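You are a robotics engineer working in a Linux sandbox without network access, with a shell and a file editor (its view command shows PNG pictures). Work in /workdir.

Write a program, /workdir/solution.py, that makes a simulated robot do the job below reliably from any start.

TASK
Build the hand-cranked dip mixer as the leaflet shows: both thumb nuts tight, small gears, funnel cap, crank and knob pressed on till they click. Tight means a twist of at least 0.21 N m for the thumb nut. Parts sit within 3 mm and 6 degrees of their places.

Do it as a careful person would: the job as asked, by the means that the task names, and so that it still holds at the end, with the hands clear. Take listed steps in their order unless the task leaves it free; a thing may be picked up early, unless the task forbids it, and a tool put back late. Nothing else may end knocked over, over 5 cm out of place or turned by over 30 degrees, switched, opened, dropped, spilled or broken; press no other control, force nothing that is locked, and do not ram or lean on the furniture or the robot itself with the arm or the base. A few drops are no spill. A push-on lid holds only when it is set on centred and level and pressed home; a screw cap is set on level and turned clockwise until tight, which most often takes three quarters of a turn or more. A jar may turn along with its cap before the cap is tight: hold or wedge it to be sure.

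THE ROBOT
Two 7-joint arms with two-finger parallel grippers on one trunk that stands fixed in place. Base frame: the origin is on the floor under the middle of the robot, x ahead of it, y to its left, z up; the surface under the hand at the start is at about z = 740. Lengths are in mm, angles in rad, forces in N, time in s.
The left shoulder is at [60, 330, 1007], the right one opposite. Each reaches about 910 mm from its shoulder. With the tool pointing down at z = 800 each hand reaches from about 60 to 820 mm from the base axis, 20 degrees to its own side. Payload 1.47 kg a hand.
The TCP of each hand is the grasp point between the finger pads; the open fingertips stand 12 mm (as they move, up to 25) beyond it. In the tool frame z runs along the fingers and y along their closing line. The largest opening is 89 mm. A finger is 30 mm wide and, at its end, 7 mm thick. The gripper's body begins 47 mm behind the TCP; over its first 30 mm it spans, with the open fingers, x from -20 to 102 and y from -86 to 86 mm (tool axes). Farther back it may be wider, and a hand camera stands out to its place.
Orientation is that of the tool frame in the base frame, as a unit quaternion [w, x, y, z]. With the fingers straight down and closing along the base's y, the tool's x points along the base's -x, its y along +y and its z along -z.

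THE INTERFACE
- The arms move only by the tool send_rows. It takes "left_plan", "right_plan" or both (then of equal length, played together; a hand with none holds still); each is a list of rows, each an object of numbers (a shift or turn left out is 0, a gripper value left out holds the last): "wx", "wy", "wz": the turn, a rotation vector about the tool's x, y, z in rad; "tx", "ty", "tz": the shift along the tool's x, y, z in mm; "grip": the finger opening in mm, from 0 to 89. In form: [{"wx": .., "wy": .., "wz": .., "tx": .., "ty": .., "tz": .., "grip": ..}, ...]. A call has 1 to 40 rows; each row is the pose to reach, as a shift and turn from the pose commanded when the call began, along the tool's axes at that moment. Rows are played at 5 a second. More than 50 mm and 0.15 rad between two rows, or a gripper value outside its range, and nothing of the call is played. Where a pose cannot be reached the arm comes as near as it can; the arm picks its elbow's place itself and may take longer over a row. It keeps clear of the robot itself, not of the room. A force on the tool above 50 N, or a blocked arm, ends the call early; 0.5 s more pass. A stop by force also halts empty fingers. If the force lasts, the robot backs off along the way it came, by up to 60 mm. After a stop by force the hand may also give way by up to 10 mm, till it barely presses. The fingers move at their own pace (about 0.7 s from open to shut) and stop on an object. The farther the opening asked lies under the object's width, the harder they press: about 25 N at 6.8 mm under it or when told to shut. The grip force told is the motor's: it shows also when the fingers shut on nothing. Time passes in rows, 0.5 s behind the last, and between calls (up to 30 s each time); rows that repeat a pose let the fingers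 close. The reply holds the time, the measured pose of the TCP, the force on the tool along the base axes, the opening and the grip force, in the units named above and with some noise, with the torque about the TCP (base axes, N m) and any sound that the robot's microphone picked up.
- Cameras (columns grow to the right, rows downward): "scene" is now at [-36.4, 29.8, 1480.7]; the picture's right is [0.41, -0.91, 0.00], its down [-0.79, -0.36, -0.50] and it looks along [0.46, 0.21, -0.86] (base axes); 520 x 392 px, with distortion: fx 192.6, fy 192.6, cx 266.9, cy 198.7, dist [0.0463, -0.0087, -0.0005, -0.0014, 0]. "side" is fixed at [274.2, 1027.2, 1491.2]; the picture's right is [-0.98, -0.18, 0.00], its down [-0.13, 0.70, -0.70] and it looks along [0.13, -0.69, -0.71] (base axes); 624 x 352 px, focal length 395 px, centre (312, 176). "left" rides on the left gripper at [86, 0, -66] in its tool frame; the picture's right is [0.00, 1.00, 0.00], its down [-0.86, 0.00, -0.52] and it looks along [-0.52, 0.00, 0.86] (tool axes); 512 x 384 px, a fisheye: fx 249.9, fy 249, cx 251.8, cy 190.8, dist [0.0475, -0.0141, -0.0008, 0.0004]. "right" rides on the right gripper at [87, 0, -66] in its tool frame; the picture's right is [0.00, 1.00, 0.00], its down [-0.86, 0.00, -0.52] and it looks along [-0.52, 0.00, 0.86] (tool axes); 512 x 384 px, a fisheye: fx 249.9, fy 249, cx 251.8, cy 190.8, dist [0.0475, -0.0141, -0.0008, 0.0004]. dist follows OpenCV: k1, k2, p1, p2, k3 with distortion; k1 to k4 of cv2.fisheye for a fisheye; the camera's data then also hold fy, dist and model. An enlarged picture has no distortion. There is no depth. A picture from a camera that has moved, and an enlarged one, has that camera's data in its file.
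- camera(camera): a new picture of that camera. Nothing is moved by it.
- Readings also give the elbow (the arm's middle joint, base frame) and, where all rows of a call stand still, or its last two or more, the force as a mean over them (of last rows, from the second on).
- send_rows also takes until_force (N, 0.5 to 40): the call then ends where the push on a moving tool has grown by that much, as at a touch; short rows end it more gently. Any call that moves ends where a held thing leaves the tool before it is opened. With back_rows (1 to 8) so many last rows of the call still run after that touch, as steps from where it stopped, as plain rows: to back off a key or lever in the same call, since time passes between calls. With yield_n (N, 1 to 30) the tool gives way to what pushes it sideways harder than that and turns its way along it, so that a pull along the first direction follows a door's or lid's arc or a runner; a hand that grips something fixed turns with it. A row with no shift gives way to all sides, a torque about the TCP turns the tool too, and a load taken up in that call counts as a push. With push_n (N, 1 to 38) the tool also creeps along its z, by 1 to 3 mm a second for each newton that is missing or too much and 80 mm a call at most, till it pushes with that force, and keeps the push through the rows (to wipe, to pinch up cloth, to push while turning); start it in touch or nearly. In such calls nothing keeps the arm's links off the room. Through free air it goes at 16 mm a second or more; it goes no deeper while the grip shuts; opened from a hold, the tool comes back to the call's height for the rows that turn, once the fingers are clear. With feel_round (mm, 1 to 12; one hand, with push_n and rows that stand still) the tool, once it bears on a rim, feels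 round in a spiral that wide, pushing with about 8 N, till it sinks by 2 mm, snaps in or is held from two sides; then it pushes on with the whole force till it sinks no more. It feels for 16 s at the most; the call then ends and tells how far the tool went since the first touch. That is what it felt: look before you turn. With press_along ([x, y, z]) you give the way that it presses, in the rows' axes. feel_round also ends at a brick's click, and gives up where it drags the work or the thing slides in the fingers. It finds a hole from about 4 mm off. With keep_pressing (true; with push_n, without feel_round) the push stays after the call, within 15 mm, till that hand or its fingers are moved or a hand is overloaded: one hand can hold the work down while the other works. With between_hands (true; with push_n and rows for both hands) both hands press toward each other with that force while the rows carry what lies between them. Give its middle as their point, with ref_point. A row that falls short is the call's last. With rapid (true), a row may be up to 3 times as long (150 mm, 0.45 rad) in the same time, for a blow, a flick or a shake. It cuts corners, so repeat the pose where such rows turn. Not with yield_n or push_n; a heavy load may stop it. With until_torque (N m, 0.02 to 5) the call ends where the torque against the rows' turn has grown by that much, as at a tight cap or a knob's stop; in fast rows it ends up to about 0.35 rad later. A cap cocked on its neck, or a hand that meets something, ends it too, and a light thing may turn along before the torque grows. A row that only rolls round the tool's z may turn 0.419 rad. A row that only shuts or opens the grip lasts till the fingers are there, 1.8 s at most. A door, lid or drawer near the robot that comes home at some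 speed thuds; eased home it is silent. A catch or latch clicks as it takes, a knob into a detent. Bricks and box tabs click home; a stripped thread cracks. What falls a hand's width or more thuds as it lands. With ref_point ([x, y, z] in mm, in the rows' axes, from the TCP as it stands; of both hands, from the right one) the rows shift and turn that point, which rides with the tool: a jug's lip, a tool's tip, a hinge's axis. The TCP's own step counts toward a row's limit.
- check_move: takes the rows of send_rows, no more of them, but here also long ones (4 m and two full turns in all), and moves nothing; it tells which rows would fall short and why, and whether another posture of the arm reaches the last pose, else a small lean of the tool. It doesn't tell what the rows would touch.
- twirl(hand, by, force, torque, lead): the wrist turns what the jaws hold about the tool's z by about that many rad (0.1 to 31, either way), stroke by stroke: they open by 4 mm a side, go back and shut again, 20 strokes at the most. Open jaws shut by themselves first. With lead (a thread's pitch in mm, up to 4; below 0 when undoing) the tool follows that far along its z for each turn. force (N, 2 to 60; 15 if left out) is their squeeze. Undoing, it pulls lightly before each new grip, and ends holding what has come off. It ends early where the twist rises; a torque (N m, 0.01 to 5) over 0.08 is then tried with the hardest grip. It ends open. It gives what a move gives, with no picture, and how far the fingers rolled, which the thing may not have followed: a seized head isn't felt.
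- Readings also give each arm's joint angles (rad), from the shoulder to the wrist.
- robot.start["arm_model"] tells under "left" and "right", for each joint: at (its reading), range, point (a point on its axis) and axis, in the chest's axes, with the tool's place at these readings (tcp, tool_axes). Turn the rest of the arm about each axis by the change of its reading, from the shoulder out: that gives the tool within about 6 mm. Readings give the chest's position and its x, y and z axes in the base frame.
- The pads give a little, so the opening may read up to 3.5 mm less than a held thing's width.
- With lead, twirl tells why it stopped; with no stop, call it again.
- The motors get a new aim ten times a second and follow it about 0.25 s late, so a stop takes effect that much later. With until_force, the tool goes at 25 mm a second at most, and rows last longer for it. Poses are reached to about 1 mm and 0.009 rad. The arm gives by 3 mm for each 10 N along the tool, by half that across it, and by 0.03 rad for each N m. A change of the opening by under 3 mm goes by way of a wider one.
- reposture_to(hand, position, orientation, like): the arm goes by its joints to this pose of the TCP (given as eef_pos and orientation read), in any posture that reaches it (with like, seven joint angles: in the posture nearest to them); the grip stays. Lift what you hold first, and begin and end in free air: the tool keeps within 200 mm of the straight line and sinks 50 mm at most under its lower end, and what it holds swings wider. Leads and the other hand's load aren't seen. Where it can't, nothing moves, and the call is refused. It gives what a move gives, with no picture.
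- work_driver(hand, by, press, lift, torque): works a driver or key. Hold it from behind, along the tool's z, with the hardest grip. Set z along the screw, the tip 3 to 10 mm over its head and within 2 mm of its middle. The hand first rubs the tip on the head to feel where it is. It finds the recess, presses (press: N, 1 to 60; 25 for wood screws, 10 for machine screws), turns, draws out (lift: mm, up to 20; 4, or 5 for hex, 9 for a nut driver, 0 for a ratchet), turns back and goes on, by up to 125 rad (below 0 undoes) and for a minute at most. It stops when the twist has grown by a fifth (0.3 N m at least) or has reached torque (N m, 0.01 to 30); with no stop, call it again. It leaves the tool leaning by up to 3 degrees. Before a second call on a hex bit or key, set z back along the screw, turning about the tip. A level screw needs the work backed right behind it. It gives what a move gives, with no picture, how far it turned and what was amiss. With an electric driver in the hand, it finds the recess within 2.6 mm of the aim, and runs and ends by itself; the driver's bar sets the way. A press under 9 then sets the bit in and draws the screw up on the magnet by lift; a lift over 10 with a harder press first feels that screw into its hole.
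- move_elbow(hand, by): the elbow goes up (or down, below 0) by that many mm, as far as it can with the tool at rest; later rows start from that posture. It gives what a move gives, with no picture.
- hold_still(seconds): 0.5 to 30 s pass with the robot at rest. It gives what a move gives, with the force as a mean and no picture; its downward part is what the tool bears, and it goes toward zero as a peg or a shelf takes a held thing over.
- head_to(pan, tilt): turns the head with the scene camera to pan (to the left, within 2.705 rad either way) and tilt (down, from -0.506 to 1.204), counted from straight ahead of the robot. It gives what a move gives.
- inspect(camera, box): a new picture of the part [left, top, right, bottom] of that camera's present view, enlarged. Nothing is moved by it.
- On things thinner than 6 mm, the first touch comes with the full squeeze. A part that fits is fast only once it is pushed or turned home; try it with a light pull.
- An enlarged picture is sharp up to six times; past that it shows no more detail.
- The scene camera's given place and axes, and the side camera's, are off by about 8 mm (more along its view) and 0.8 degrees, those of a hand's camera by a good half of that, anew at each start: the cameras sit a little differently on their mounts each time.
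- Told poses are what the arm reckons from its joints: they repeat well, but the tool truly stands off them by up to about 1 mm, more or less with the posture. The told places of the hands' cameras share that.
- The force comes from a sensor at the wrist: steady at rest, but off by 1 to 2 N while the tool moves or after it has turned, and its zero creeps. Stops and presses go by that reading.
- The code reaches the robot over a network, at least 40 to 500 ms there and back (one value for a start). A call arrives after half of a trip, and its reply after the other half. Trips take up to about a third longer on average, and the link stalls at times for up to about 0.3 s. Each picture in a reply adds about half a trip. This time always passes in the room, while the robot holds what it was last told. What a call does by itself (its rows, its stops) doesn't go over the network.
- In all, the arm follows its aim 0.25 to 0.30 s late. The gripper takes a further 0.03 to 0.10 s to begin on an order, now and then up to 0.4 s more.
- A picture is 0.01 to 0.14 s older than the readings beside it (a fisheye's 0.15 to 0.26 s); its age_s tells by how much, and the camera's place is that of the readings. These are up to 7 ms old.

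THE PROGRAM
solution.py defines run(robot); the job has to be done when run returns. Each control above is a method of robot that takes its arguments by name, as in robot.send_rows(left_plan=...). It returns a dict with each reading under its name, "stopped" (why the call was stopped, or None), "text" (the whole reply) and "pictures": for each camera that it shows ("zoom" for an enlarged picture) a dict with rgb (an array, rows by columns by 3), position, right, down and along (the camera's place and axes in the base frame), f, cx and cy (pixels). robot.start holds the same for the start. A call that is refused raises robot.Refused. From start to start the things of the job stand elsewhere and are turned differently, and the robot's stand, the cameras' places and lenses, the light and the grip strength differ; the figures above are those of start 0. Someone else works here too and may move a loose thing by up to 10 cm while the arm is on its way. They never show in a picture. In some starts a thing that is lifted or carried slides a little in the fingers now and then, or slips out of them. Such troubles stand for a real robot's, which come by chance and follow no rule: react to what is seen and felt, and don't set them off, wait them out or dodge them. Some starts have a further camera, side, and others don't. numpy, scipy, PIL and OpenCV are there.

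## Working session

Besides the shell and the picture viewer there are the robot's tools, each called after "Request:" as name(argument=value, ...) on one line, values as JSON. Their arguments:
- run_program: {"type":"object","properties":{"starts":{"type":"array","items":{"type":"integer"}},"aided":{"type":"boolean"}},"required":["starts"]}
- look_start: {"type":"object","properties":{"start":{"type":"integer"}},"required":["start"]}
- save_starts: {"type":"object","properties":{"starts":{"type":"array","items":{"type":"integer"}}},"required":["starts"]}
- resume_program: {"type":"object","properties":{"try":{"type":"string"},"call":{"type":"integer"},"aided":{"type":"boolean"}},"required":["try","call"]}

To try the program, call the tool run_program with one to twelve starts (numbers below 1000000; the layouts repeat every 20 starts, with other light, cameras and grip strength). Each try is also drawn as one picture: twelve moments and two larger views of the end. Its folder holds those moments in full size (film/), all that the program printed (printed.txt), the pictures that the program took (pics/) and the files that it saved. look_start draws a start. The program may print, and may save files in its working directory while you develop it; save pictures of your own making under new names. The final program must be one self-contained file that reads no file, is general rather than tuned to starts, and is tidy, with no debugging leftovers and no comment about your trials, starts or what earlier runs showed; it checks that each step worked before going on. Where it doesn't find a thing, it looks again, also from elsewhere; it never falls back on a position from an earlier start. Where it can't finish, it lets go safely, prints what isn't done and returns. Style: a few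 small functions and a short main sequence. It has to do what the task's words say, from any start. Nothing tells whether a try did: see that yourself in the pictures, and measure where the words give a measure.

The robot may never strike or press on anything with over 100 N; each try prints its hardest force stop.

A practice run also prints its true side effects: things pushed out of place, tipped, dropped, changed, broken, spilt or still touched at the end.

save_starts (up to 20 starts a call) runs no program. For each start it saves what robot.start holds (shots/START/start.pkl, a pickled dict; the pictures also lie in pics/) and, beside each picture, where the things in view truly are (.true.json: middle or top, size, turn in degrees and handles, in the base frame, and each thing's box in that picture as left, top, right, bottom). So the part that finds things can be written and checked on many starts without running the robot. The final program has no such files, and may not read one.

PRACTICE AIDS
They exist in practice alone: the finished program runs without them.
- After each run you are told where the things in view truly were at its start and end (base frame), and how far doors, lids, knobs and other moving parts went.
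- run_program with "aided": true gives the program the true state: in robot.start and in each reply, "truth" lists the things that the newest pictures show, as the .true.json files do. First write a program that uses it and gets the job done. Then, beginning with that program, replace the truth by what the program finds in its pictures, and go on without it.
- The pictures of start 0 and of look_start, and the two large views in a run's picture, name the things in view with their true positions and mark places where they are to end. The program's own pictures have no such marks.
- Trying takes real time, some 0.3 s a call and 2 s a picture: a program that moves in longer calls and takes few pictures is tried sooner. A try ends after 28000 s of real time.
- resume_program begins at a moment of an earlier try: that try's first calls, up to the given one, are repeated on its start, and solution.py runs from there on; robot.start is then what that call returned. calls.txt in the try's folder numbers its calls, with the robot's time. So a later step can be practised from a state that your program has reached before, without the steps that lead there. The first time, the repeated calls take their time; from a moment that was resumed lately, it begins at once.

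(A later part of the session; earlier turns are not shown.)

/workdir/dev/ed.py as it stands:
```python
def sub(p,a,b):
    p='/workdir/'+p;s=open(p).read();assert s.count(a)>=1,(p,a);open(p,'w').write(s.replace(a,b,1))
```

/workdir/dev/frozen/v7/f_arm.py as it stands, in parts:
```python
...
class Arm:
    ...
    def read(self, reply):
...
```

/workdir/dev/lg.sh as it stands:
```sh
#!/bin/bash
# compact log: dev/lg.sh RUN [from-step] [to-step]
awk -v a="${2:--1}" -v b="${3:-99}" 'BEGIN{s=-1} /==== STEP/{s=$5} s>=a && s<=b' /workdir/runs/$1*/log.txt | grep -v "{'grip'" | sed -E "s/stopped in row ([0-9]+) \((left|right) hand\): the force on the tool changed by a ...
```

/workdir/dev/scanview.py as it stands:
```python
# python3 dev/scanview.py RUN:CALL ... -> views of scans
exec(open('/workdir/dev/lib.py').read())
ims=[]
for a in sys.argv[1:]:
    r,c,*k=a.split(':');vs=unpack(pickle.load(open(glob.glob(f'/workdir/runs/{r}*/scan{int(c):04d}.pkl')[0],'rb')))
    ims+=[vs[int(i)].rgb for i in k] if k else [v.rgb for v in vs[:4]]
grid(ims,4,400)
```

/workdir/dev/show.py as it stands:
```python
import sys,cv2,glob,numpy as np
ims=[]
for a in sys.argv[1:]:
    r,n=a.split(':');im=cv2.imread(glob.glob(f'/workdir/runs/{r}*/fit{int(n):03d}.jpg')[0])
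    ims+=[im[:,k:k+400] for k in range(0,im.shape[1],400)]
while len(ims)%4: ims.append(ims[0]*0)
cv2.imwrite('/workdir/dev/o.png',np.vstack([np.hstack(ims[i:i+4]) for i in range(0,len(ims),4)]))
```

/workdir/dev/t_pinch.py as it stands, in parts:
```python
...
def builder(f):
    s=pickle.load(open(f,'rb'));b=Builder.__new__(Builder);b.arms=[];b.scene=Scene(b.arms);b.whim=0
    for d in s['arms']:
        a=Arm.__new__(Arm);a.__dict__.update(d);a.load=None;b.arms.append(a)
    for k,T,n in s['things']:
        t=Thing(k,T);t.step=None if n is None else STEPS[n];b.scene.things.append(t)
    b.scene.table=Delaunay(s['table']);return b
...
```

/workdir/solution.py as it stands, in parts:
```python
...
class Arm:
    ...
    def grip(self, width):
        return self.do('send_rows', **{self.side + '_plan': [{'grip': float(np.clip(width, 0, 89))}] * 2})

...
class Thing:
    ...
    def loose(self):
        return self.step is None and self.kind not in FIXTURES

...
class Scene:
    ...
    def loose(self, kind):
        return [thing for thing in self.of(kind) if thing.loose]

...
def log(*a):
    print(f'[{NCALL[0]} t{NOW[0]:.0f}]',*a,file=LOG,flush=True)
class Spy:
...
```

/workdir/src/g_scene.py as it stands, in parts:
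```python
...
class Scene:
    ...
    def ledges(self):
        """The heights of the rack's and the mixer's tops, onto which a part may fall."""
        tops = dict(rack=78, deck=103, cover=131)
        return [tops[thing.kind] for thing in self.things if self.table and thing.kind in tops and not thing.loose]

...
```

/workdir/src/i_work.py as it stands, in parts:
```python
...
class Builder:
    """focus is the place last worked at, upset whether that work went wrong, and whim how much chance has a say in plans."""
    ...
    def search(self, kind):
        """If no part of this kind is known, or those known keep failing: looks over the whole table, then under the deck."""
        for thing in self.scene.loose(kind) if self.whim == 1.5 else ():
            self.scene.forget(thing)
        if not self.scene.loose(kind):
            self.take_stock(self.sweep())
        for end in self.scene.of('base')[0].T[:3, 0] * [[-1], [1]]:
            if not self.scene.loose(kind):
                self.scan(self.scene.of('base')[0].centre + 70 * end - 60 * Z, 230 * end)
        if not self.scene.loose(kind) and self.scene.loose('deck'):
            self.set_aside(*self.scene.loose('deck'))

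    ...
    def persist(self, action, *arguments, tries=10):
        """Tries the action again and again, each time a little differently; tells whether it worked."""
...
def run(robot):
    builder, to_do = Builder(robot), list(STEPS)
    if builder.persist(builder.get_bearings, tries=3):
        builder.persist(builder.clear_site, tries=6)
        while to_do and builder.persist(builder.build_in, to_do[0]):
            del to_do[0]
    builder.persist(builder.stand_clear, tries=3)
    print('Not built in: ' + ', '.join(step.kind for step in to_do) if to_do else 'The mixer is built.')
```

View /workdir/dev/o.png

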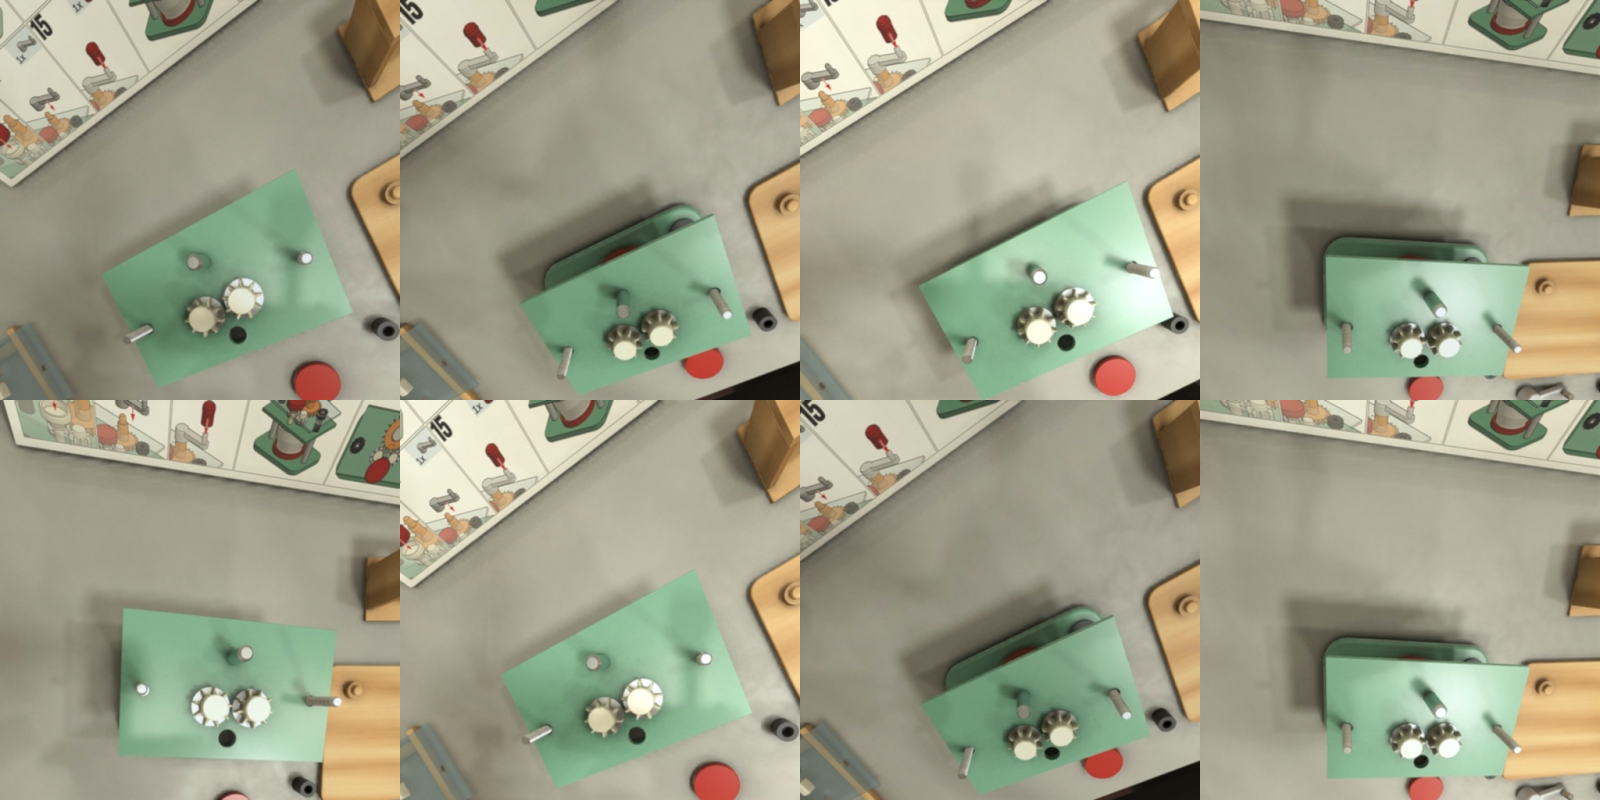

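```bash
cd /workdir; python3 - <<'E'
exec(open('/workdir/dev/ed.py').read())
sub('src/i_work.py',"centre + 70 * end - 60 * Z, 230 * end)","centre + 70 * end, 230 * end)")
sub('src/g_scene.py',"tops = dict(rack=78,","tops = dict(base=15, rack=78,")
E
grep -H -B3 "TROUBLE" runs/021_start138/log.txt runs/021_start121/log.txt | cut -c6-220 | sed 's/log.txt//'; grep "fit#" runs/021_start138/log.txt | head -22 | cut -c1-150
```

```text
021_start138/-[118 t162]   fit#1 base 6 m 0.41 d [-7.03 -2.11  0.01] deg [-0.04 -0.02 -0.9 ] at [580.24 205.85 740.01] tilt 0.0
021_start138/-[118 t162]   fit#2 base 1 m 0.48 d [ 0.38  0.07 -0.04] deg [ 0.05  0.   -0.04] at [580.62 205.98 739.97] tilt 0.1
021_start138/-[118 t162]   fit#3 base 1 m 0.34 d [-0.37 -0.1  -0.05] deg [0.01 0.04 0.02] at [579.82 205.78 739.96] tilt 0.1
021_start138/:[118 t162] TROUBLE the pictures of the base do not agree

021_start138/-[756 t1186]  choose sleeve 0.4s left cost 2.4 tilt 0 w 19.6 G [-0.    0.   29.99]
021_start138/-[757 t1188]     send_rows l 2 {'grip': 28.6}  -> [322.3 -74.7 822.1] F [-0.1 -0.1 -0.2] M [ 0.01 -0.02  0.  ] w 28.8 g 0.0   
021_start138/-[760 t1191]   fit#507 sleeve 1 m 0.09 d [-0.45 -0.17  0.06] deg [-0.   -0.02  0.  ] at [372.24 -36.11 741.93] tilt 0.0
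021_start138/:[760 t1191] TROUBLE the sleeve is no longer where it was

021_start138/-[825 t1295]   fit#570 sleeve 2 m 0.19 d [ 1.71  3.1  -0.63] deg [-2.41  0.11 -0.77] at [655.88 220.41 847.2 ] tilt 44.6
021_start138/-[825 t1295]   fit#571 sleeve 2 m 0.24 d [-0.09 -1.93  1.97] deg [-0.33  1.31 -0.23] at [656.37 221.53 849.38] tilt 41.6
021_start138/-[825 t1295]   fit#572 sleeve 2 m 0.23 d [ 3.5  -2.29  3.31] deg [-11.7   -4.44  -4.73] at [658.85 224.66 850.46] tilt 39.7
021_start138/:[825 t1295] TROUBLE the sleeve does not sit as it should

021_start138/-[897 t1414]  choose sleeve 0.9s left cost 2.2 tilt 0 w 19.6 G [-0.    0.   32.49]
021_start138/-[898 t1417]     send_rows l 2 {'grip': 28.6}  -> [295.2  58.4 823.2] F [0.1 0.  0.1] M [-0.01  0.03  0.01] w 28.8 g 0.2   
021_start138/-[901 t1420]   fit#643 sleeve 1 m 0.13 d [ 0.8  -0.4  -0.06] deg [-0.01  0.02  0.  ] at [360.21  50.26 741.44] tilt 0.0
021_start138/:[901 t1420] TROUBLE the sleeve is no longer where it was

021_start121/-[551 t730]  choose sleeve 0.4s right cost 2.2 tilt 0 w 19.6 G [-0.    0.   32.49]
021_start121/-[552 t732]     send_rows r 2 {'grip': 28.6}  -> [ 549.7 -381.2  823. ] F [0.  0.3 0.3] M [-0.05  0.    0.  ] w 28.1 g 0.1   
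021_start121/-[555 t735]   fit#334 sleeve 1 m 0.09 d [-0.04  0.46  0.07] deg [-0.   -0.01  0.  ] at [ 599.49 -339.56  740.13] tilt 0.0
021_start121/:[555 t735] TROUBLE the sleeve is no longer where it was
[118 t162]   fit#1 base 6 m 0.41 d [-7.03 -2.11  0.01] deg [-0.04 -0.02 -0.9 ] at [580.24 205.85 740.01] tilt 0.0
[118 t162]   fit#2 base 1 m 0.48 d [ 0.38  0.07 -0.04] deg [ 0.05  0.   -0.04] at [580.62 205.98 739.97] tilt 0.1
[118 t162]   fit#3 base 1 m 0.34 d [-0.37 -0.1  -0.05] deg [0.01 0.04 0.02] at [579.82 205.78 739.96] tilt 0.1
[235 t324]   fit#4 base 6 m 0.65 d [-1.41 -1.16 -0.01] deg [-0.   -0.02  1.53] at [578.86 204.57 739.99] tilt 0.0
[235 t324]   fit#5 base 1 m 0.62 d [ 0.09 -0.03 -0.08] deg [-0.02 -0.02  0.01] at [578.98 204.52 739.91] tilt 0.1
[235 t324]   fit#6 base 1 m 0.64 d [-0.08 -0.12  0.05] deg [-0.01 -0.    0.02] at [578.79 204.44 740.04] tilt 0.0
[235 t324]   fit#7 base 1 m 0.66 d [-0.05 -0.03 -0.02] deg [ 0.01 -0.02 -0.02] at [578.84 204.55 739.96] tilt 0.0
[235 t324]   fit#8 base 1 m 0.66 d [-0. -0.  0.] deg [ 0.01 -0.03 -0.01] at [578.9  204.58 739.99] tilt 0.1
[235 t324]   fit#9 base 1 m 0.65 d [0.1  0.08 0.02] deg [ 0.01 -0.02  0.01] at [578.99 204.66 740.01] tilt 0.1
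[235 t324]   fit#10 base 1 m 0.63 d [-0.03  0.09 -0.03] deg [-0.   -0.01  0.  ] at [578.84 204.67 739.96] tilt 0.0
[255 t360]   fit#11 base 6 m 0.57 d [-2.   -0.19 -0.02] deg [ 0.01 -0.01  1.24] at [578.09 205.4  739.98] tilt 0.0
[255 t360]   fit#12 base 1 m 0.56 d [-0.16 -0.17 -0.07] deg [ 0.06  0.02 -0.  ] at [577.91 205.3  739.91] tilt 0.1
[255 t360]   fit#13 base 1 m 0.63 d [ 0.07 -0.11 -0.11] deg [ 0.   -0.    0.01] at [578.16 205.29 739.87] tilt 0.0
[255 t360]   fit#14 base 1 m 0.52 d [-0.04 -0.26 -0.07] deg [ 0.02 -0.02 -0.02] at [578.07 205.15 739.91] tilt 0.0
[255 t360]   fit#15 base 1 m 0.52 d [0.15 0.07 0.04] deg [ 0.   -0.02 -0.01] at [578.27 205.47 740.02] tilt 0.0
[255 t360]   fit#16 base 1 m 0.66 d [ 0.17  0.24 -0.  ] deg [ 0.01 -0.01 -0.01] at [578.27 205.65 739.97] tilt 0.0
[255 t360]   fit#17 base 1 m 0.54 d [-0.11  0.2  -0.03] deg [0.04 0.02 0.  ] at [577.94 205.65 739.95] tilt 0.1
[263 t402]   fit#18 cap 2 m 0.11 d [3.13 1.95 0.74] deg [-0.42 -0.91 -0.47] at [ 453.96 -509.44  744.88] tilt 10.5
[263 t402]   fit#19 cap 2 m 0.12 d [-0.48  0.52  0.48] deg [-2.52  1.5  -1.61] at [ 453.29 -509.17  745.43] tilt 13.4
[263 t402]   fit#20 cap 2 m 0.10 d [0.53 0.22 0.12] deg [-2.19  5.57  0.31] at [ 450.7  -509.28  744.33] tilt 13.3
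[263 t402]   fit#21 cap 2 m 0.10 d [ 0.9   0.97 -0.27] deg [-2.96  1.77  1.01] at [ 450.02 -509.27  744.15] tilt 20.7
[263 t402]   fit#22 cap 2 m 0.12 d [ 2.31  1.77 -0.81] deg [ 1.61  5.11 -1.24] at [ 450.58 -509.38  744.07] tilt 30.8
```

```bash
cd /workdir; grep -h -B2 -A4 "REFUSED" runs/021_start120/log.txt runs/021_start139/log.txt | cut -c1-330; grep -H TROUBLE runs/021_start1{20,30,33,35,37,39}/log.txt | cut -c6-150
```

```text
[297 t461]   fit#125 nut 1 m 0.79 d [ 1.17 -0.02 -2.08] deg [ -0.47 -14.39   0.09] at [225.1  166.61 759.46] tilt 0.4
[297 t461] CALL set_down left
[299 t464] REFUSED reposture_to it found no way there; nothing moved {'position': [240.3, 140.9, 860.0], 'like': [0.6, -0.71, 0.0, 3.01, 0.48, 0.78, -1.57]}
[299 t464] TROUBLE refused: it found no way there; nothing moved
[299 t464] CALL recover
[300 t465]     send_rows l 2 {'grip': 0.0}  -> [224.6 165.8 859.6] F [-0.1  0.1 -0.3] M [-0.01 -0.03 -0.01] w 28.7 g 27.9   
[301 t467]     send_rows l 4 {'tx': 6.81, 'ty': -0.15, 'tz': -18.8} {'until_force': 20} -> [224.2 166.1 879.9] F [-0.2  0.1  0.1] M [-0.01 -0.01 -0.01] w 28.7 g 28.5   
--
[795 t1406]  choose cap 1.1s left cost 8.4 tilt 20 w 49.2 G [-0.68  0.   29.  ]
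[796 t1408]     send_rows l 2 {'grip': 58.2}  -> [ 330.2  500.  1059.7] F [-0.1  0.3  0. ] M [-0.05 -0.03 -0.02] w 58.4 g 0.1   
[800 t1416] REFUSED reposture_to it found no way there; nothing moved {'position': [131.91, 253.23, 899.97], 'like': [1.17, -1.1, 0.0, 2.98, -0.15, 1.61, 2.75]}
[800 t1416] TROUBLE refused: it found no way there; nothing moved
[800 t1416] CALL recover
[800 t1416] CALL scan [261.62 239.4  746.78]
[803 t1420]     send_rows l 2 {'grip': 89.0}  -> [ 190.4  155.9 1027. ] F [-0.3  0.  -0.4] M [ 0.03 -0.09 -0.03] w 88.8 g 0.1   
021_start120/log.txt:[299 t464] TROUBLE refused: it found no way there; nothing moved
021_start120/log.txt:[565 t860] TROUBLE no place to look from
021_start135/log.txt:[156 t224] TROUBLE the ring has slipped out of the fingers
021_start135/log.txt:[190 t268] TROUBLE the ring has slipped out of the fingers
021_start135/log.txt:[245 t358] TROUBLE the ring cannot be built in as it is held
021_start135/log.txt:[303 t432] TROUBLE the ring is no longer where it was
021_start135/log.txt:[443 t606] TROUBLE the ring has slipped out of the fingers
021_start139/log.txt:[800 t1416] TROUBLE refused: it found no way there; nothing moved
```

```bash
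cd /workdir; export OMP_NUM_THREADS=1; W=170 dev/lg.sh 021_start138 9 10 | grep -v "fit#5[5-7][0-9]" | sed -n '1,400p' | awk '{split($1,a,"[][]"); if (a[2]>=776 && a[2]<=900) print}' | grep -v "fit#.* 1 m" | cut -c1-170 | head -70;  python3 dev/show.py 021_start138:507 021_start138:643 021_start121:334 021_start138:555
```

```text
[780] update 5 2s missing [] new []
[780] faint []
[780] ==== STEP 9 sleeve
[780] choose sleeve 1.1s left cost 2.3 tilt 0 w 19.6 G [-0. 0. 32.49]
[790] fit#508 sleeve 2 m 0.47 d [-2.06 -0.12 0.3] deg [-1.41 2.77 -0.13] at [367.29 224.9 740.38] tilt 2.7
[790] fit#509 sleeve 2 m 0.47 d [0. -0. 0.03] deg [-0.03 0.06 -0.11] at [367.28 224.89 740.41] tilt 2.8
[790] fit#510 sleeve 2 m 0.28 d [-2.05 -2.58 -3.32] deg [-1.66 2.75 0.36] at [367.32 226.52 737.38] tilt 18.7
[790] fit#511 sleeve 2 m 0.22 d [0.45 -0.73 -1.16] deg [-9.59 -1.96 0.94] at [367.84 225.52 739.2] tilt 12.8
[790] fit#512 sleeve 2 m 0.27 d [0.34 0.28 -4.29] deg [0.04 -3.02 0.08] at [366.76 225.59 736.28] tilt 16.6
[790] fit#513 sleeve 2 m 0.26 d [0.61 0.44 -3.41] deg [11.75 2.01 -1.59] at [367.19 225.28 737.12] tilt 16.0
[790] fit#514 sleeve 2 m 0.48 d [-2.02 -0.15 0.44] deg [18.38 2.86 -0.25] at [367.32 224.81 740.52] tilt 2.9
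[790] fit#515 sleeve 2 m 0.47 d [-2.07 -0.12 0.19] deg [12.74 16.74 -0.28] at [367.33 224.89 740.27] tilt 2.5
[790] fit#516 sleeve 2 m 0.47 d [-2.07 -0.11 0.18] deg [-1.38 22.56 -0.24] at [367.34 224.91 740.26] tilt 2.5
[790] fit#517 sleeve 2 m 0.47 d [-2.09 -0.1 0.12] deg [-15.26 16.75 -0.23] at [367.32 224.98 740.2] tilt 2.3
[790] fit#518 sleeve 2 m 0.18 d [-2.05 1.85 -4.01] deg [-0.85 2.45 0.75] at [367.4 235.2 739.18] tilt 42.3
[790] fit#519 sleeve 2 m 0.19 d [-0.93 2.55 -0.02] deg [4.94 5.27 -0.3] at [362.49 234.39 744.34] tilt 50.0
[790] fit#520 sleeve 2 m 0.19 d [3.05 -0.28 -1.67] deg [-0.91 1.4 0.28] at [364.58 224.85 741.76] tilt 44.0
[790] fit#521 sleeve 2 m 0.18 d [2.64 1.55 2.41] deg [-5.36 6.81 -0.56] at [365.75 220.35 746.96] tilt 51.2
[790] fit#522 sleeve 2 m 0.17 d [-2.67 1.8 -0.42] deg [2.68 -4.18 1.62] at [368.14 219.36 742.51] tilt 40.4
[790] fit#523 sleeve 2 m 0.15 d [-0.4 1.44 -0.36] deg [2.02 -0.12 0.69] at [375.4 221.35 742.76] tilt 41.8
[790] fit#524 sleeve 2 m 0.31 d [-0.23 0.42 0.04] deg [1.79 32.27 1.17] at [371.94 226.17 740.34] tilt 11.3
[790] fit#525 sleeve 2 m 0.19 d [0.12 -0.65 0.73] deg [7.6 -1.99 1.67] at [375.92 231.69 745.13] tilt 50.3
[790] fit#526 sleeve 2 m 0.45 d [-0.43 -0.23 0.29] deg [-0. -0. -0.01] at [367.36 224.92 740.68] tilt 0.0
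[790] fit#527 sleeve 2 m 0.47 d [-0. -0. 0.] deg [-0.03 0.01 -0.] at [367.28 224.88 740.41] tilt 2.8
[790] choose sleeve 1.0s left cost 2.3 tilt 0 w 19.6 G [-0. 0. 32.49]
[795] l 5 {tx: 0.53, ty: -0.13, tz: 24.32} {uf: 5} -> [368.1 225. 778.8] F [-0.1 0. -0.2] M [0.02 -0.01 0.] w 28.8 
[796] l 3 {tx: -0.01, ty: 0.12, tz: 5.62} {uf: 4} -> [368. 225. 773.4] F [-0.2 -0.3 0.1] M [0.05 -0.03 0.01] w 28.8 
[798] l 4 {tx: 0.01, ty: 0.04, tz: -20.0} {uf: 20} -> [367.6 225.2 793.8] F [0.2 0.3 -0.1] M [-0.03 0.04 0.] w 19.6 
[807] fit#541 mixer 2 m 0.45 d [0.86 -0.46 0.56] deg [0.01 0. 0.01] at [0.88 -0.51 0.56] tilt 0.0
[807] fit#542 base 2 m 0.28 d [0.19 -0.1 -0.05] deg [0. -0.01 -0.02] at [578.51 206.08 741.47] tilt 0.1
[811] l 1 {tx: -0.09, ty: -0.33} -> [648.1 223.3 932.2] F [0.6 0.3 0.3] M [-0.03 0.09 -0.01] w 19.6 
[812] l 1 {tx: -0.09, ty: -0.33} -> [648. 224.2 932.1] F [0.1 0.1 -0.2] M [-0.03 0.03 0.] w 19.6 
[813] l 36 {tx: 0.99, ty: 0.7, tz: 71.96} {uf: 5} -> [648.7 223.7 919.6] F [-0.1 -0.1 0.5] M [0.05 0.02 -0.01] w 19.6 STOP10
[814] l 2 {} {push_n: 8, press_along: [0.01, 0.0, 1.0], feel_round: 3} -> [649.7 220.6 876.4] F [-0.1 0. 0.9] M [0.01 0.02 0.] w 19.6 {the left tool went since the first 
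[815] l 2 {tx: -0.02, tz: 2.27} {uf: 5} -> [649.8 220.6 876.4] F [-1.6 0.5 3.3] M [-0.03 0.04 0.] w 19.6 
[815] INSERT sleeve True h -0.7 
[817] l 6 {tz: -45.0} -> [649.1 220.8 919.6] F [-0.1 -0.2 -0.3] M [0.03 -0.02 0.] w 28.8 
[825] TROUBLE the sleeve does not sit as it should
[825] CALL recover
[825] CALL scan [648.49 223.53 856.39]
[842] MIXER 5 m 0.64 [0.31 -0.13 0.06] 0.0
[842] update 5 2s missing [] new []
[842] faint []
[842] ==== STEP 9 sleeve
[842] choose sleeve 0.5s left cost 3.2 tilt 0 w 19.6 G [-0. 0. 32.49]
[849] fit#580 sleeve 2 m 0.46 d [-0.57 -0.55 1.15] deg [14.75 13.1 0.17] at [649.68 220.7 844.67] tilt 0.4
[849] fit#581 sleeve 2 m 0.36 d [2.13 -0.36 0.47] deg [0.49 5.65 0.12] at [655.15 220.88 844.34] tilt 13.7
[849] fit#582 sleeve 2 m 0.37 d [2.14 -0.35 0.51] deg [-13.33 -0.15 -1.33] at [655.15 220.95 844.37] tilt 13.7
[849] fit#583 sleeve 2 m 0.22 d [-0.79 0.35 1.52] deg [2.41 5.49 2.16] at [648.1 230.04 848.59] tilt 45.2
[849] fit#584 sleeve 2 m 0.19 d [2.86 4.26 -0.69] deg [-1. 1.11 0.59] at [646.88 230.96 846.08] tilt 43.1
[849] fit#585 sleeve 2 m 0.25 d [-0.65 -0.53 0.26] deg [-1.95 -0.36 0.93] at [641.3 220.17 847.06] tilt 43.4
[849] fit#586 sleeve 2 m 0.16 d [3.52 1.11 -1.35] deg [-1.31 -7.23 2.93] at [649.23 216.03 845.01] tilt 40.2
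[849] fit#587 sleeve 2 m 0.16 d [-1.01 2.52 -0.5] deg [2.62 -6.26 2.79] at [650.37 215.94 846.02] tilt 41.4
[849] fit#588 sleeve 2 m 0.18 d [1.63 1.94 1.28] deg [8.15 -1.26 3.38] at [657.94 218.94 847.43] tilt 38.6
[849] fit#589 sleeve 2 m 0.25 d [-0.11 0.32 -3.73] deg [-3.29 13.34 -1.37] at [655.86 220.73 841.32] tilt 29.3
[849] fit#590 sleeve 2 m 0.20 d [1.11 -2.21 -0.42] deg [4.27 -2.91 0.38] at [657.35 225.42 846.95] tilt 47.1
[849] fit#591 sleeve 2 m 0.47 d [-0.02 -0. 0.02] deg [0. -0. -0.] at [649.57 220.7 844.71] tilt 0.0
[849] fit#592 sleeve 2 m 0.47 d [-0. -0. 0.01] deg [0. 0. -0.] at [649.62 220.7 844.7] tilt 0.2
[849] choose sleeve 0.3s left cost 3.2 tilt 0 w 19.6 G [-0. 0. 28.99]
[856] l 8 {tx: 0.77, ty: -0.15, tz: 39.29} {uf: 5} -> [649.9 219.4 879.2] F [-0.2 0. 0.2] M [0.01 -0.03 0.01] w 28.4 
[857] l 3 {tx: -0.48, ty: -0.04, tz: 5.49} {uf: 4} -> [649.5 220.4 874.2] F [0. 0.3 0.4] M [-0.04 0.01 0.] w 28.4 
[859] l 10 {tx: -0.29, ty: -0.19, tz: -55.0} {uf: 20} -> [649.3 220.8 928.8] F [0. -0.3 -0.4] M [0.06 -0.01 -0.01] w 20.0 
[871] fit#606 mixer 2 m 0.42 d [-1.18 -0.16 -0.81] deg [-0.01 -0.01 0.19] at [-0.24 -2.48 -0.91] tilt 0.0
[871] fit#607 base 2 m 0.31 d [1.35 -1.07 0.07] deg [-0. -0. -0.05] at [579.09 204.51 740.78] tilt 0.1
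[875] l 1 {tx: 0.27, ty: 0.66} -> [647.5 221.4 928.6] F [0.1 -0.1 -0.3] M [0.01 0. 0.] w 19.6 
[876] l 1 {tx: 0.28, ty: -0.17} -> [648.6 221.6 928.6] F [0. 0.2 -0.2] M [-0.03 -0.02 -0.01] w 19.6 
[877] l 36 {tx: -0.72, ty: -0.08, tz: 71.86} {uf: 5} -> [648.4 221.7 874.4] F [0.7 -1.5 0.7] M [0. 0.01 0.] w 19.6 STOP31
[877] INSERT sleeve True h 0.7 
[879] l 6 {tz: -45.0} -> [648.2 222. 918.3] F [0. 0.1 -0.3] M [-0.01 0.02 0.] w 28.8 
[889] fit#620 sleeve 2 m 0.46 d [0.22 1.87 1.4] deg [-0.53 -0.18 -0.04] at [649.25 223.85 845.12] tilt 0.5
```

View /workdir/dev/o.png

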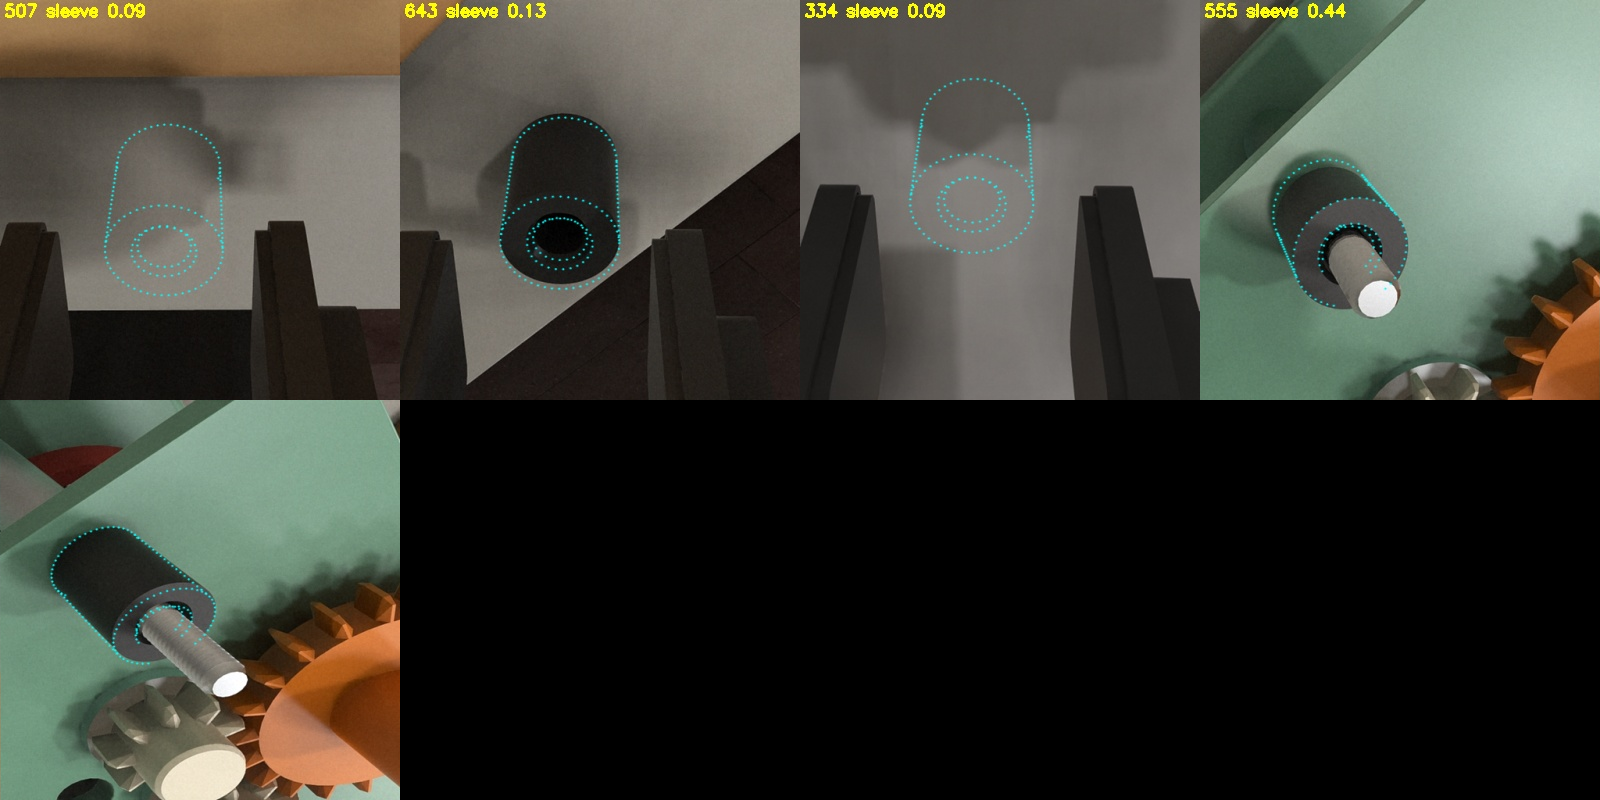

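```bash
cd /workdir; python3 - <<'E'
exec(open('/workdir/dev/ed.py').read())
sub('src/i_work.py',"builder.persist(builder.get_bearings, tries=3)","builder.persist(builder.get_bearings, tries=5)")
E
cat > dev/x_force.py <<'E'
F=dict(start=1,drag=0,pinch=0,sweep=0)
_b2=Builder.build_in
def b2(self,step):
    if F['start']:
        F['start']=0;self.scene.things.remove(self.scene.loose('crank')[0])
    if not F['drag']: self.whim=max(self.whim,.5)
    return _b2(self,step)
Builder.build_in=b2
_sw=Builder.sweep;_ts=Builder.take_stock
def sw(self):
    F['sweep']+=1
    return None if F['sweep']==1 else _sw(self)
Builder.sweep=sw
Builder.take_stock=lambda self,views,*a:None if views is None else _ts(self,views,*a)
_p=pinches
def pinches(kind): return _p(kind) if F['drag'] else []
_d=Builder.drag
def d(self,thing):
    log('CALL drag',thing.centre);_d(self,thing);F['drag']=1
Builder.drag=d
_g=Builder.good_places
Builder.good_places=lambda self,*a:_g(self,*a) if F['pinch'] else []
_t=Builder.take
def t(self,arm,tool,grip,thing):
    log('CALL take',grip.slant,grip.width,tool[:3,3],tool[:3,2]);_t(self,arm,tool,grip,thing);F['pinch']=1
Builder.take=t
_ga=Spy.__getattr__
def ga(s,name):
    if NCALL[0]>1290: raise KeyboardInterrupt
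    return _ga(s,name)
Spy.__getattr__=ga
E
dev/resume.sh runs/021_start125/state16_937.pkl dev/x_force.py; python3 -m pyflakes solution.py 2>/dev/null | head
```

```text
1732 solution.py
```

Request:
resume_program(try="021_start125", call=937)

```text
start 125: the program ran to its end; ended at 2078 s after 354 calls; force stops 0; side effects: none; picture: runs/023_start125/film.png
truly, at the start (base frame, mm): mixer base middle [445.0, 170.0, 813.0], turned -90.0 degrees; bowl ring middle [294.0, 112.0, 747.0], turned -21.0 degrees; dip bowl middle [527.0, 345.0, 775.0], turned -92.0 degrees; gear deck middle [340.0, 404.0, 774.0], turned -171.0 degrees; mixer whisk middle [517.0, 40.0, 785.0], turned -85.0 degrees; mixer whisk middle [632.0, -112.0, 785.0], turned 121.0 degrees; thrust washer middle [435.0, 3.0, 761.0], turned -90.0 degrees; drive gear middle [426.0, -237.0, 778.0], turned 11.0 degrees; spacer sleeve middle [603.0, 165.0, 752.0], turned -59.0 degrees; spacer sleeve middle [353.0, 275.0, 752.0], turned 171.0 degrees; gear cover middle [588.0, 525.0, 765.0], turned 49.0 degrees; feed funnel middle [532.0, -183.0, 811.0], turned -89.0 degrees; small gear middle [260.0, -22.0, 749.0], turned -39.0 degrees; small gear middle [609.0, 9.0, 749.0], turned -149.0 degrees; thumb nut middle [434.0, -54.0, 758.0], turned 178.0 degrees; thumb nut middle [425.0, -105.0, 758.0], turned -99.0 degrees
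truly, at the end (base frame, mm): mixer base middle [445.0, 170.0, 813.0], turned -90.0 degrees; bowl ring middle [445.0, 170.0, 763.0], turned -9.0 degrees; dip bowl middle [444.0, 171.0, 796.0], turned 146.0 degrees; gear deck middle [449.0, 170.0, 858.0], turned -90.0 degrees; mixer whisk middle [436.0, 152.0, 817.0], turned -87.0 degrees; drive gear middle [476.0, 170.0, 876.0], turned 38.0 degrees; spacer sleeve middle [444.0, 242.0, 855.0], turned -14.0 degrees; spacer sleeve middle [444.0, 98.0, 855.0], turned 66.0 degrees; gear cover middle [450.0, 170.0, 878.0], turned -90.0 degrees; feed funnel middle [410.0, 169.0, 865.0], turned -91.0 degrees; small gear middle [435.0, 187.0, 856.0], turned -10.0 degrees; small gear middle [436.0, 152.0, 856.0], turned -137.0 degrees; thumb nut middle [445.0, 98.0, 880.0], turned -162.0 degrees; thumb nut middle [445.0, 242.0, 880.0], turned -68.0 degrees; mixer crank middle [487.0, 65.0, 760.0], turned -127.0 degrees; mixer knob middle [446.0, -163.0, 766.0], turned 117.0 degrees
ile "solution.py", line 583, in do
    reply = self.read(getattr(self.robot, control)(**arguments))
                      ~~~~~~~^^^^^^^^^^^^^^^^^^^^^
  File "solution.py", line 1730, in ga
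    if NCALL[0]>1290: raise KeyboardInterrupt
                      ^^^^^^^^^^^^^^^^^^^^^^^
KeyboardInterrupt

calls 1291 t 2077.5
```

```bash
cd /workdir; W=230 dev/lg.sh 023_start125 | grep -v "fit#" | grep -v "None$" | grep -v -E "MIXER|faint \[\]|CALL recover" | head -90
```

```text
[939] ==== STEP 16 crank
[939] CALL scan [444.55 239.94 813.01]
[954] update 5 8s missing [crank] new []
[954] CALL scan [445.63 100.13 812.81]
[973] update 5 8s missing [crank] new []
[973] faint [(crank, [480, 68, 763], 94, 0.146), (crank, [469, 59, 763], 87, 0.046), (crank, [472, 66, 772], 10, 0.044)]
[973] CALL bears_out crank
[979] CALL bears_out crank
[985] CALL bears_out crank
[992] TROUBLE no crank is in sight
[992] CALL scan [471.51 65.97 771.93]
[1007] update 5 9s missing [crank] new []
[1007] ==== STEP 16 crank
[1007] CALL sweep
[1107] update 32 28s missing [crank] new []
[1107] CALL scan [444.93 240.35 813.05]
[1122] update 5 9s missing [crank] new []
[1122] CALL scan [445.38 100.2 812.65]
[1140] update 5 9s missing [crank] new []
[1140] faint [(crank, [487, 75, 772], 9, 0.042), (crank, [468, 58, 764], 86, 0.019), (crank, [480, 70, 764], 99, 0.019)]
[1140] CALL bears_out crank
[1146] CALL bears_out crank
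[1152] CALL bears_out crank
[1159] CALL set_aside crank
[1159] CALL drag [483.75 74.42 764.13]
[1173] r 11 {tx: 1.01, ty: -0.4, tz: 52.61} {uf: 5} -> [479.3 73. 803.5] F [0.1 0.3 0.1] M [-0.04 0.02 0.01] w 0.0 
[1174] r 10 {tx: -5.12, ty: 0.3, tz: 8.15} {uf: 3} -> [479.2 72.8 800.8] F [0. -0.6 0.3] M [0.04 0.01 -0.01] w 0.0 STOP5
[1175] r 14 {tx: -17.82, ty: 50.82, tz: -11.17} {uf: 8} -> [530.1 51.5 799.7] F [-0.1 0.1 -0.3] M [0.01 0. -0.01] w 0.0 
[1176] r 1 {tx: 3.45, ty: 0.02, tz: -4.91} -> [529.9 51.8 805.5] F [-0.1 -0.2 -0.4] M [0.06 -0.01 -0.01] w 0.0 
[1176] TROUBLE the crank cannot be taken where it was
[1178] r 3 {tz: -20.0} -> [529.8 40.4 821.9] F [-0.1 0.1 -0.3] M [0.02 0. -0.01] w 7.9 
[1178] CALL scan [529.9 51.8 805.5]
[1197] update 5 2s missing [] new []
[1197] ==== STEP 16 crank
[1197] CALL set_aside crank
[1197] CALL drag [483.17 74.02 764.82]
[1214] r 4 {tx: 1.98, ty: -0.28, tz: 17.41} {uf: 5} -> [480.8 68. 802.9] F [0. 0. 0.] M [0. 0. -0.01] w 0.0 
[1215] r 11 {tx: -6.52, ty: 0.57, tz: 8.23} {uf: 3} -> [481.2 67.3 799.8] F [0. 0. 0.4] M [-0.01 0. 0.] w 0.0 STOP6
[1216] r 14 {tx: -17.79, ty: 50.85, tz: -11.09} {uf: 8} -> [532.6 45.9 798.3] F [-0.1 0. 0.2] M [-0.02 0.01 -0.01] w 0.0 
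[1217] r 1 {tx: 3.43, ty: 0.03, tz: -4.92} -> [532.3 45.9 804.6] F [0.1 0.1 0.] M [-0.02 0.02 0.01] w 0.0 
[1217] TROUBLE the crank cannot be taken where it was
[1219] r 3 {tz: -20.0} -> [532.1 34.9 821.5] F [-0.1 -0.2 0.1] M [0.02 0. -0.02] w 7.9 
[1219] CALL scan [532.3 45.9 804.6]
[1238] update 5 2s missing [] new []
[1238] ==== STEP 16 crank
[1238] CALL set_aside crank
[1238] CALL drag [483.28 74.44 764.07]
[1258] l 4 {tx: 2.75, ty: 0.04, tz: 18.87} {uf: 5} -> [461. 37.7 794.3] F [-0.1 -0.2 0.] M [0.01 0. 0.01] w 0.0 
[1259] l 10 {tx: -9.02, ty: -0.12, tz: 3.89} {uf: 3} -> [460.2 37.2 785.5] F [-0.3 0.4 1.9] M [0.01 0.01 0.] w 0.0 
[1260] l 14 {tx: -18.39, ty: 38.77, tz: -34.41} {uf: 8} -> [459.7 -18.1 784.3] F [0. 0.3 0.] M [-0.03 0. -0.03] w 0.0 
[1261] l 1 {tx: 5.33, ty: -0.02, tz: -2.75} -> [459.9 -18.2 790.2] F [0.2 0.1 -0.1] M [0. 0. 0.01] w 0.0 
[1261] TROUBLE the crank cannot be taken where it was
[1263] l 3 {tz: -20.0} -> [447.2 -30.9 799.8] F [0.1 0.1 -0.4] M [0.03 -0.03 -0.01] w 7.9 
[1263] CALL scan [459.9 -18.2 790.2]
[1285] update 5 8s missing [crank] new []
[1285] ==== STEP 16 crank
[1285] CALL sweep
[1291] Traceback (most recent call last):
 File "solution.py", line 1698, in run
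 try: _run(Spy(robot))
 ~~~~^^^^^^^^^^^^
 File "solution.py", line 1604, in run
 while to_do and builder.persist(builder.build_in, to_do[0]):
 ~~~~~~~~~~~~~~~^^^^^^^^^^^^^^^^^^^^^^^^^^^^
 File "solution.py", line 1587, in persist
 action(*arguments)
 ~~~~~~^^^^^^^^^^^^
 File "solution.py", line 1694, in <lambda>
 done=[t.step for t in self.scene.things];self.build_in=lambda step:None if step in done else Builder.build_in(self,step)
 ~~~~~~~~~~~~~~~~^^^^^^^^^^^
 File "solution.py", line 1708, in b2
 return _b2(self,step)
 File "solution.py", line 1681, in build_in
 _build(self,step);t=[t for t in self.scene.things if t.step==step][0];B=self.scene.of(base)[0].T;D=inv(B@pose(step.place))@t.T
 ~~~~~~^^^^^^^^^^^
 File "solution.py", line 1539, in build_in
 arm = self.fetch_for(step)
 File "solution.py", line 1478, in fetch_for
 self.search(step.kind)
 ~~~~~~~~~~~^^^^^^^^^^^
 File "solution.py", line 1461, in search
 self.take_stock(self.sweep())
 ~~~~~~~~~~^^
 File "solution.py", line 1713, in sw
 return None if F[sweep]==1 else _sw(self)
 ~~~^^^^^^
 File "solution.py", line 1668, in _w
 log(CALL,_n,*[getattr(x,kind,None) or getattr(x,side,x) for x in a[:1]]);return _f(self,*a)
 ~~^^^^^^^^^
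 File "solution.py", line 1216, in sweep
```

```bash
cd /workdir; export OMP_NUM_THREADS=1; grep -E "fit#" runs/023_start125/log.txt | awk '{c=$1; if (!(c in s) ) {s[c]=1; first[c]=$0; o[n++]=c} last[c]=$0} END{for(i=0;i<n;i++){print first[o[i]]; print last[o[i]]}}' | cut -c1-150; grep -E "^\[(1174|1215) " runs/023_start125/log.txt | cut -c1-600; python3 dev/show.py 023_start125:18 023_start125:36 023_start125:90 023_start125:108; cp dev/o.png dev/o2.png; python3 dev/scanview.py 023_start125:973:0:2:3:4 023_start125:1285:0:1:2:3
```

```text
[979 t1573]   fit#1 crank 2 m 0.24 d [ 0.3   2.64 -1.05] deg [-1.48 -2.44  2.51] at [472.81 101.03 763.06] tilt 91.3
[979 t1573]   fit#18 crank 2 m 0.17 d [-1.4  -0.09 -0.51] deg [-0.53 -1.75  1.26] at [467.29  94.19 775.47] tilt 77.5
[985 t1582]   fit#19 crank 2 m 0.18 d [-0.36 -0.97 -0.56] deg [4.02 1.3  2.53] at [475.75  27.41 759.06] tilt 84.4
[985 t1582]   fit#36 crank 2 m 0.20 d [ 1.09  2.31 -0.98] deg [ 2.89  3.21 -1.23] at [478.3   34.52 747.14] tilt 96.9
[992 t1592]   fit#37 crank 2 m 0.14 d [-1.28 -0.1  -3.01] deg [ 0.21 -5.47  0.35] at [482.23  91.82 755.69] tilt 11.1
[992 t1592]   fit#54 crank 2 m 0.20 d [-1.47 -0.23 -0.96] deg [ 1.6   3.56 -0.78] at [483.72  93.22 778.05] tilt 49.2
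[1146 t1802]   fit#55 crank 2 m 0.21 d [-1.58 -0.65 -1.88] deg [ 5.84 -2.42 -2.09] at [485.92  53.13 747.08] tilt 14.8
[1146 t1802]   fit#72 crank 2 m 0.15 d [1.99 0.33 1.69] deg [-0.14  5.22  1.88] at [500.44  65.4  746.09] tilt 48.2
[1152 t1810]   fit#73 crank 2 m 0.19 d [ 1.21 -0.53 -1.43] deg [3.95 1.68 3.83] at [477.12  27.25 759.08] tilt 82.5
[1152 t1810]   fit#90 crank 2 m 0.18 d [ 2.48  3.18 -0.96] deg [1.16 0.41 0.42] at [480.45  34.64 749.36] tilt 98.9
[1159 t1818]   fit#91 crank 2 m 0.45 d [ 3.38  4.56 -0.23] deg [ 5.78 -7.91 -1.91] at [477.54 104.87 769.84] tilt 93.9
[1159 t1818]   fit#108 crank 2 m 0.17 d [-0.51 -2.79 -1.51] deg [-0.1  -1.05  0.3 ] at [467.89  92.76 776.82] tilt 81.4
[1168 t1845]   fit#109 crank 2 m 0.46 d [-0.75  1.15 -0.58] deg [0.99 3.52 0.08] at [477.28 105.83 770.2 ] tilt 96.8
[1168 t1845]   fit#126 crank 2 m 0.29 d [ 0.23 -1.25  1.58] deg [4.14 2.74 0.93] at [472.31  96.08 783.92] tilt 83.1
[1209 t1927]   fit#127 crank 2 m 0.48 d [-0.03  1.63 -1.39] deg [-1.82 -3.68  0.04] at [477.19 106.   769.47] tilt 94.8
[1209 t1927]   fit#144 crank 2 m 0.24 d [ 1.8  -1.68  1.57] deg [  0.18 -13.12  -3.29] at [470.36  96.35 780.62] tilt 71.4
[1250 t2004]   fit#145 crank 2 m 0.54 d [ 0.02  1.18 -0.36] deg [-1.8  -5.35 -0.39] at [477.39 105.97 769.78] tilt 94.7
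[1250 t2004]   fit#145 crank 2 m 0.54 d [ 0.02  1.18 -0.36] deg [-1.8  -5.35 -0.39] at [477.39 105.97 769.78] tilt 94.7
[1174 t1860]     send_rows r 10 {'tx': -5.12, 'ty': 0.3, 'tz': 8.15} {'until_force': 3} -> [479.2  72.8 800.8] F [ 0.  -0.6  0.3] M [ 0.04  0.01 -0.01] w 0.0 g 19.4  stopped in row 5 (right hand): the force on the tool changed by as much as was asked; the commanded pose now lies on the row's line, as far along as the tool got 
[1215 t1941]     send_rows r 11 {'tx': -6.52, 'ty': 0.57, 'tz': 8.23} {'until_force': 3} -> [481.2  67.3 799.8] F [0.  0.  0.4] M [-0.01  0.    0.  ] w 0.0 g 19.6  stopped in row 6 (right hand): the force on the tool changed by as much as was asked; the commanded pose now lies on the row's line, as far along as the tool got 
```

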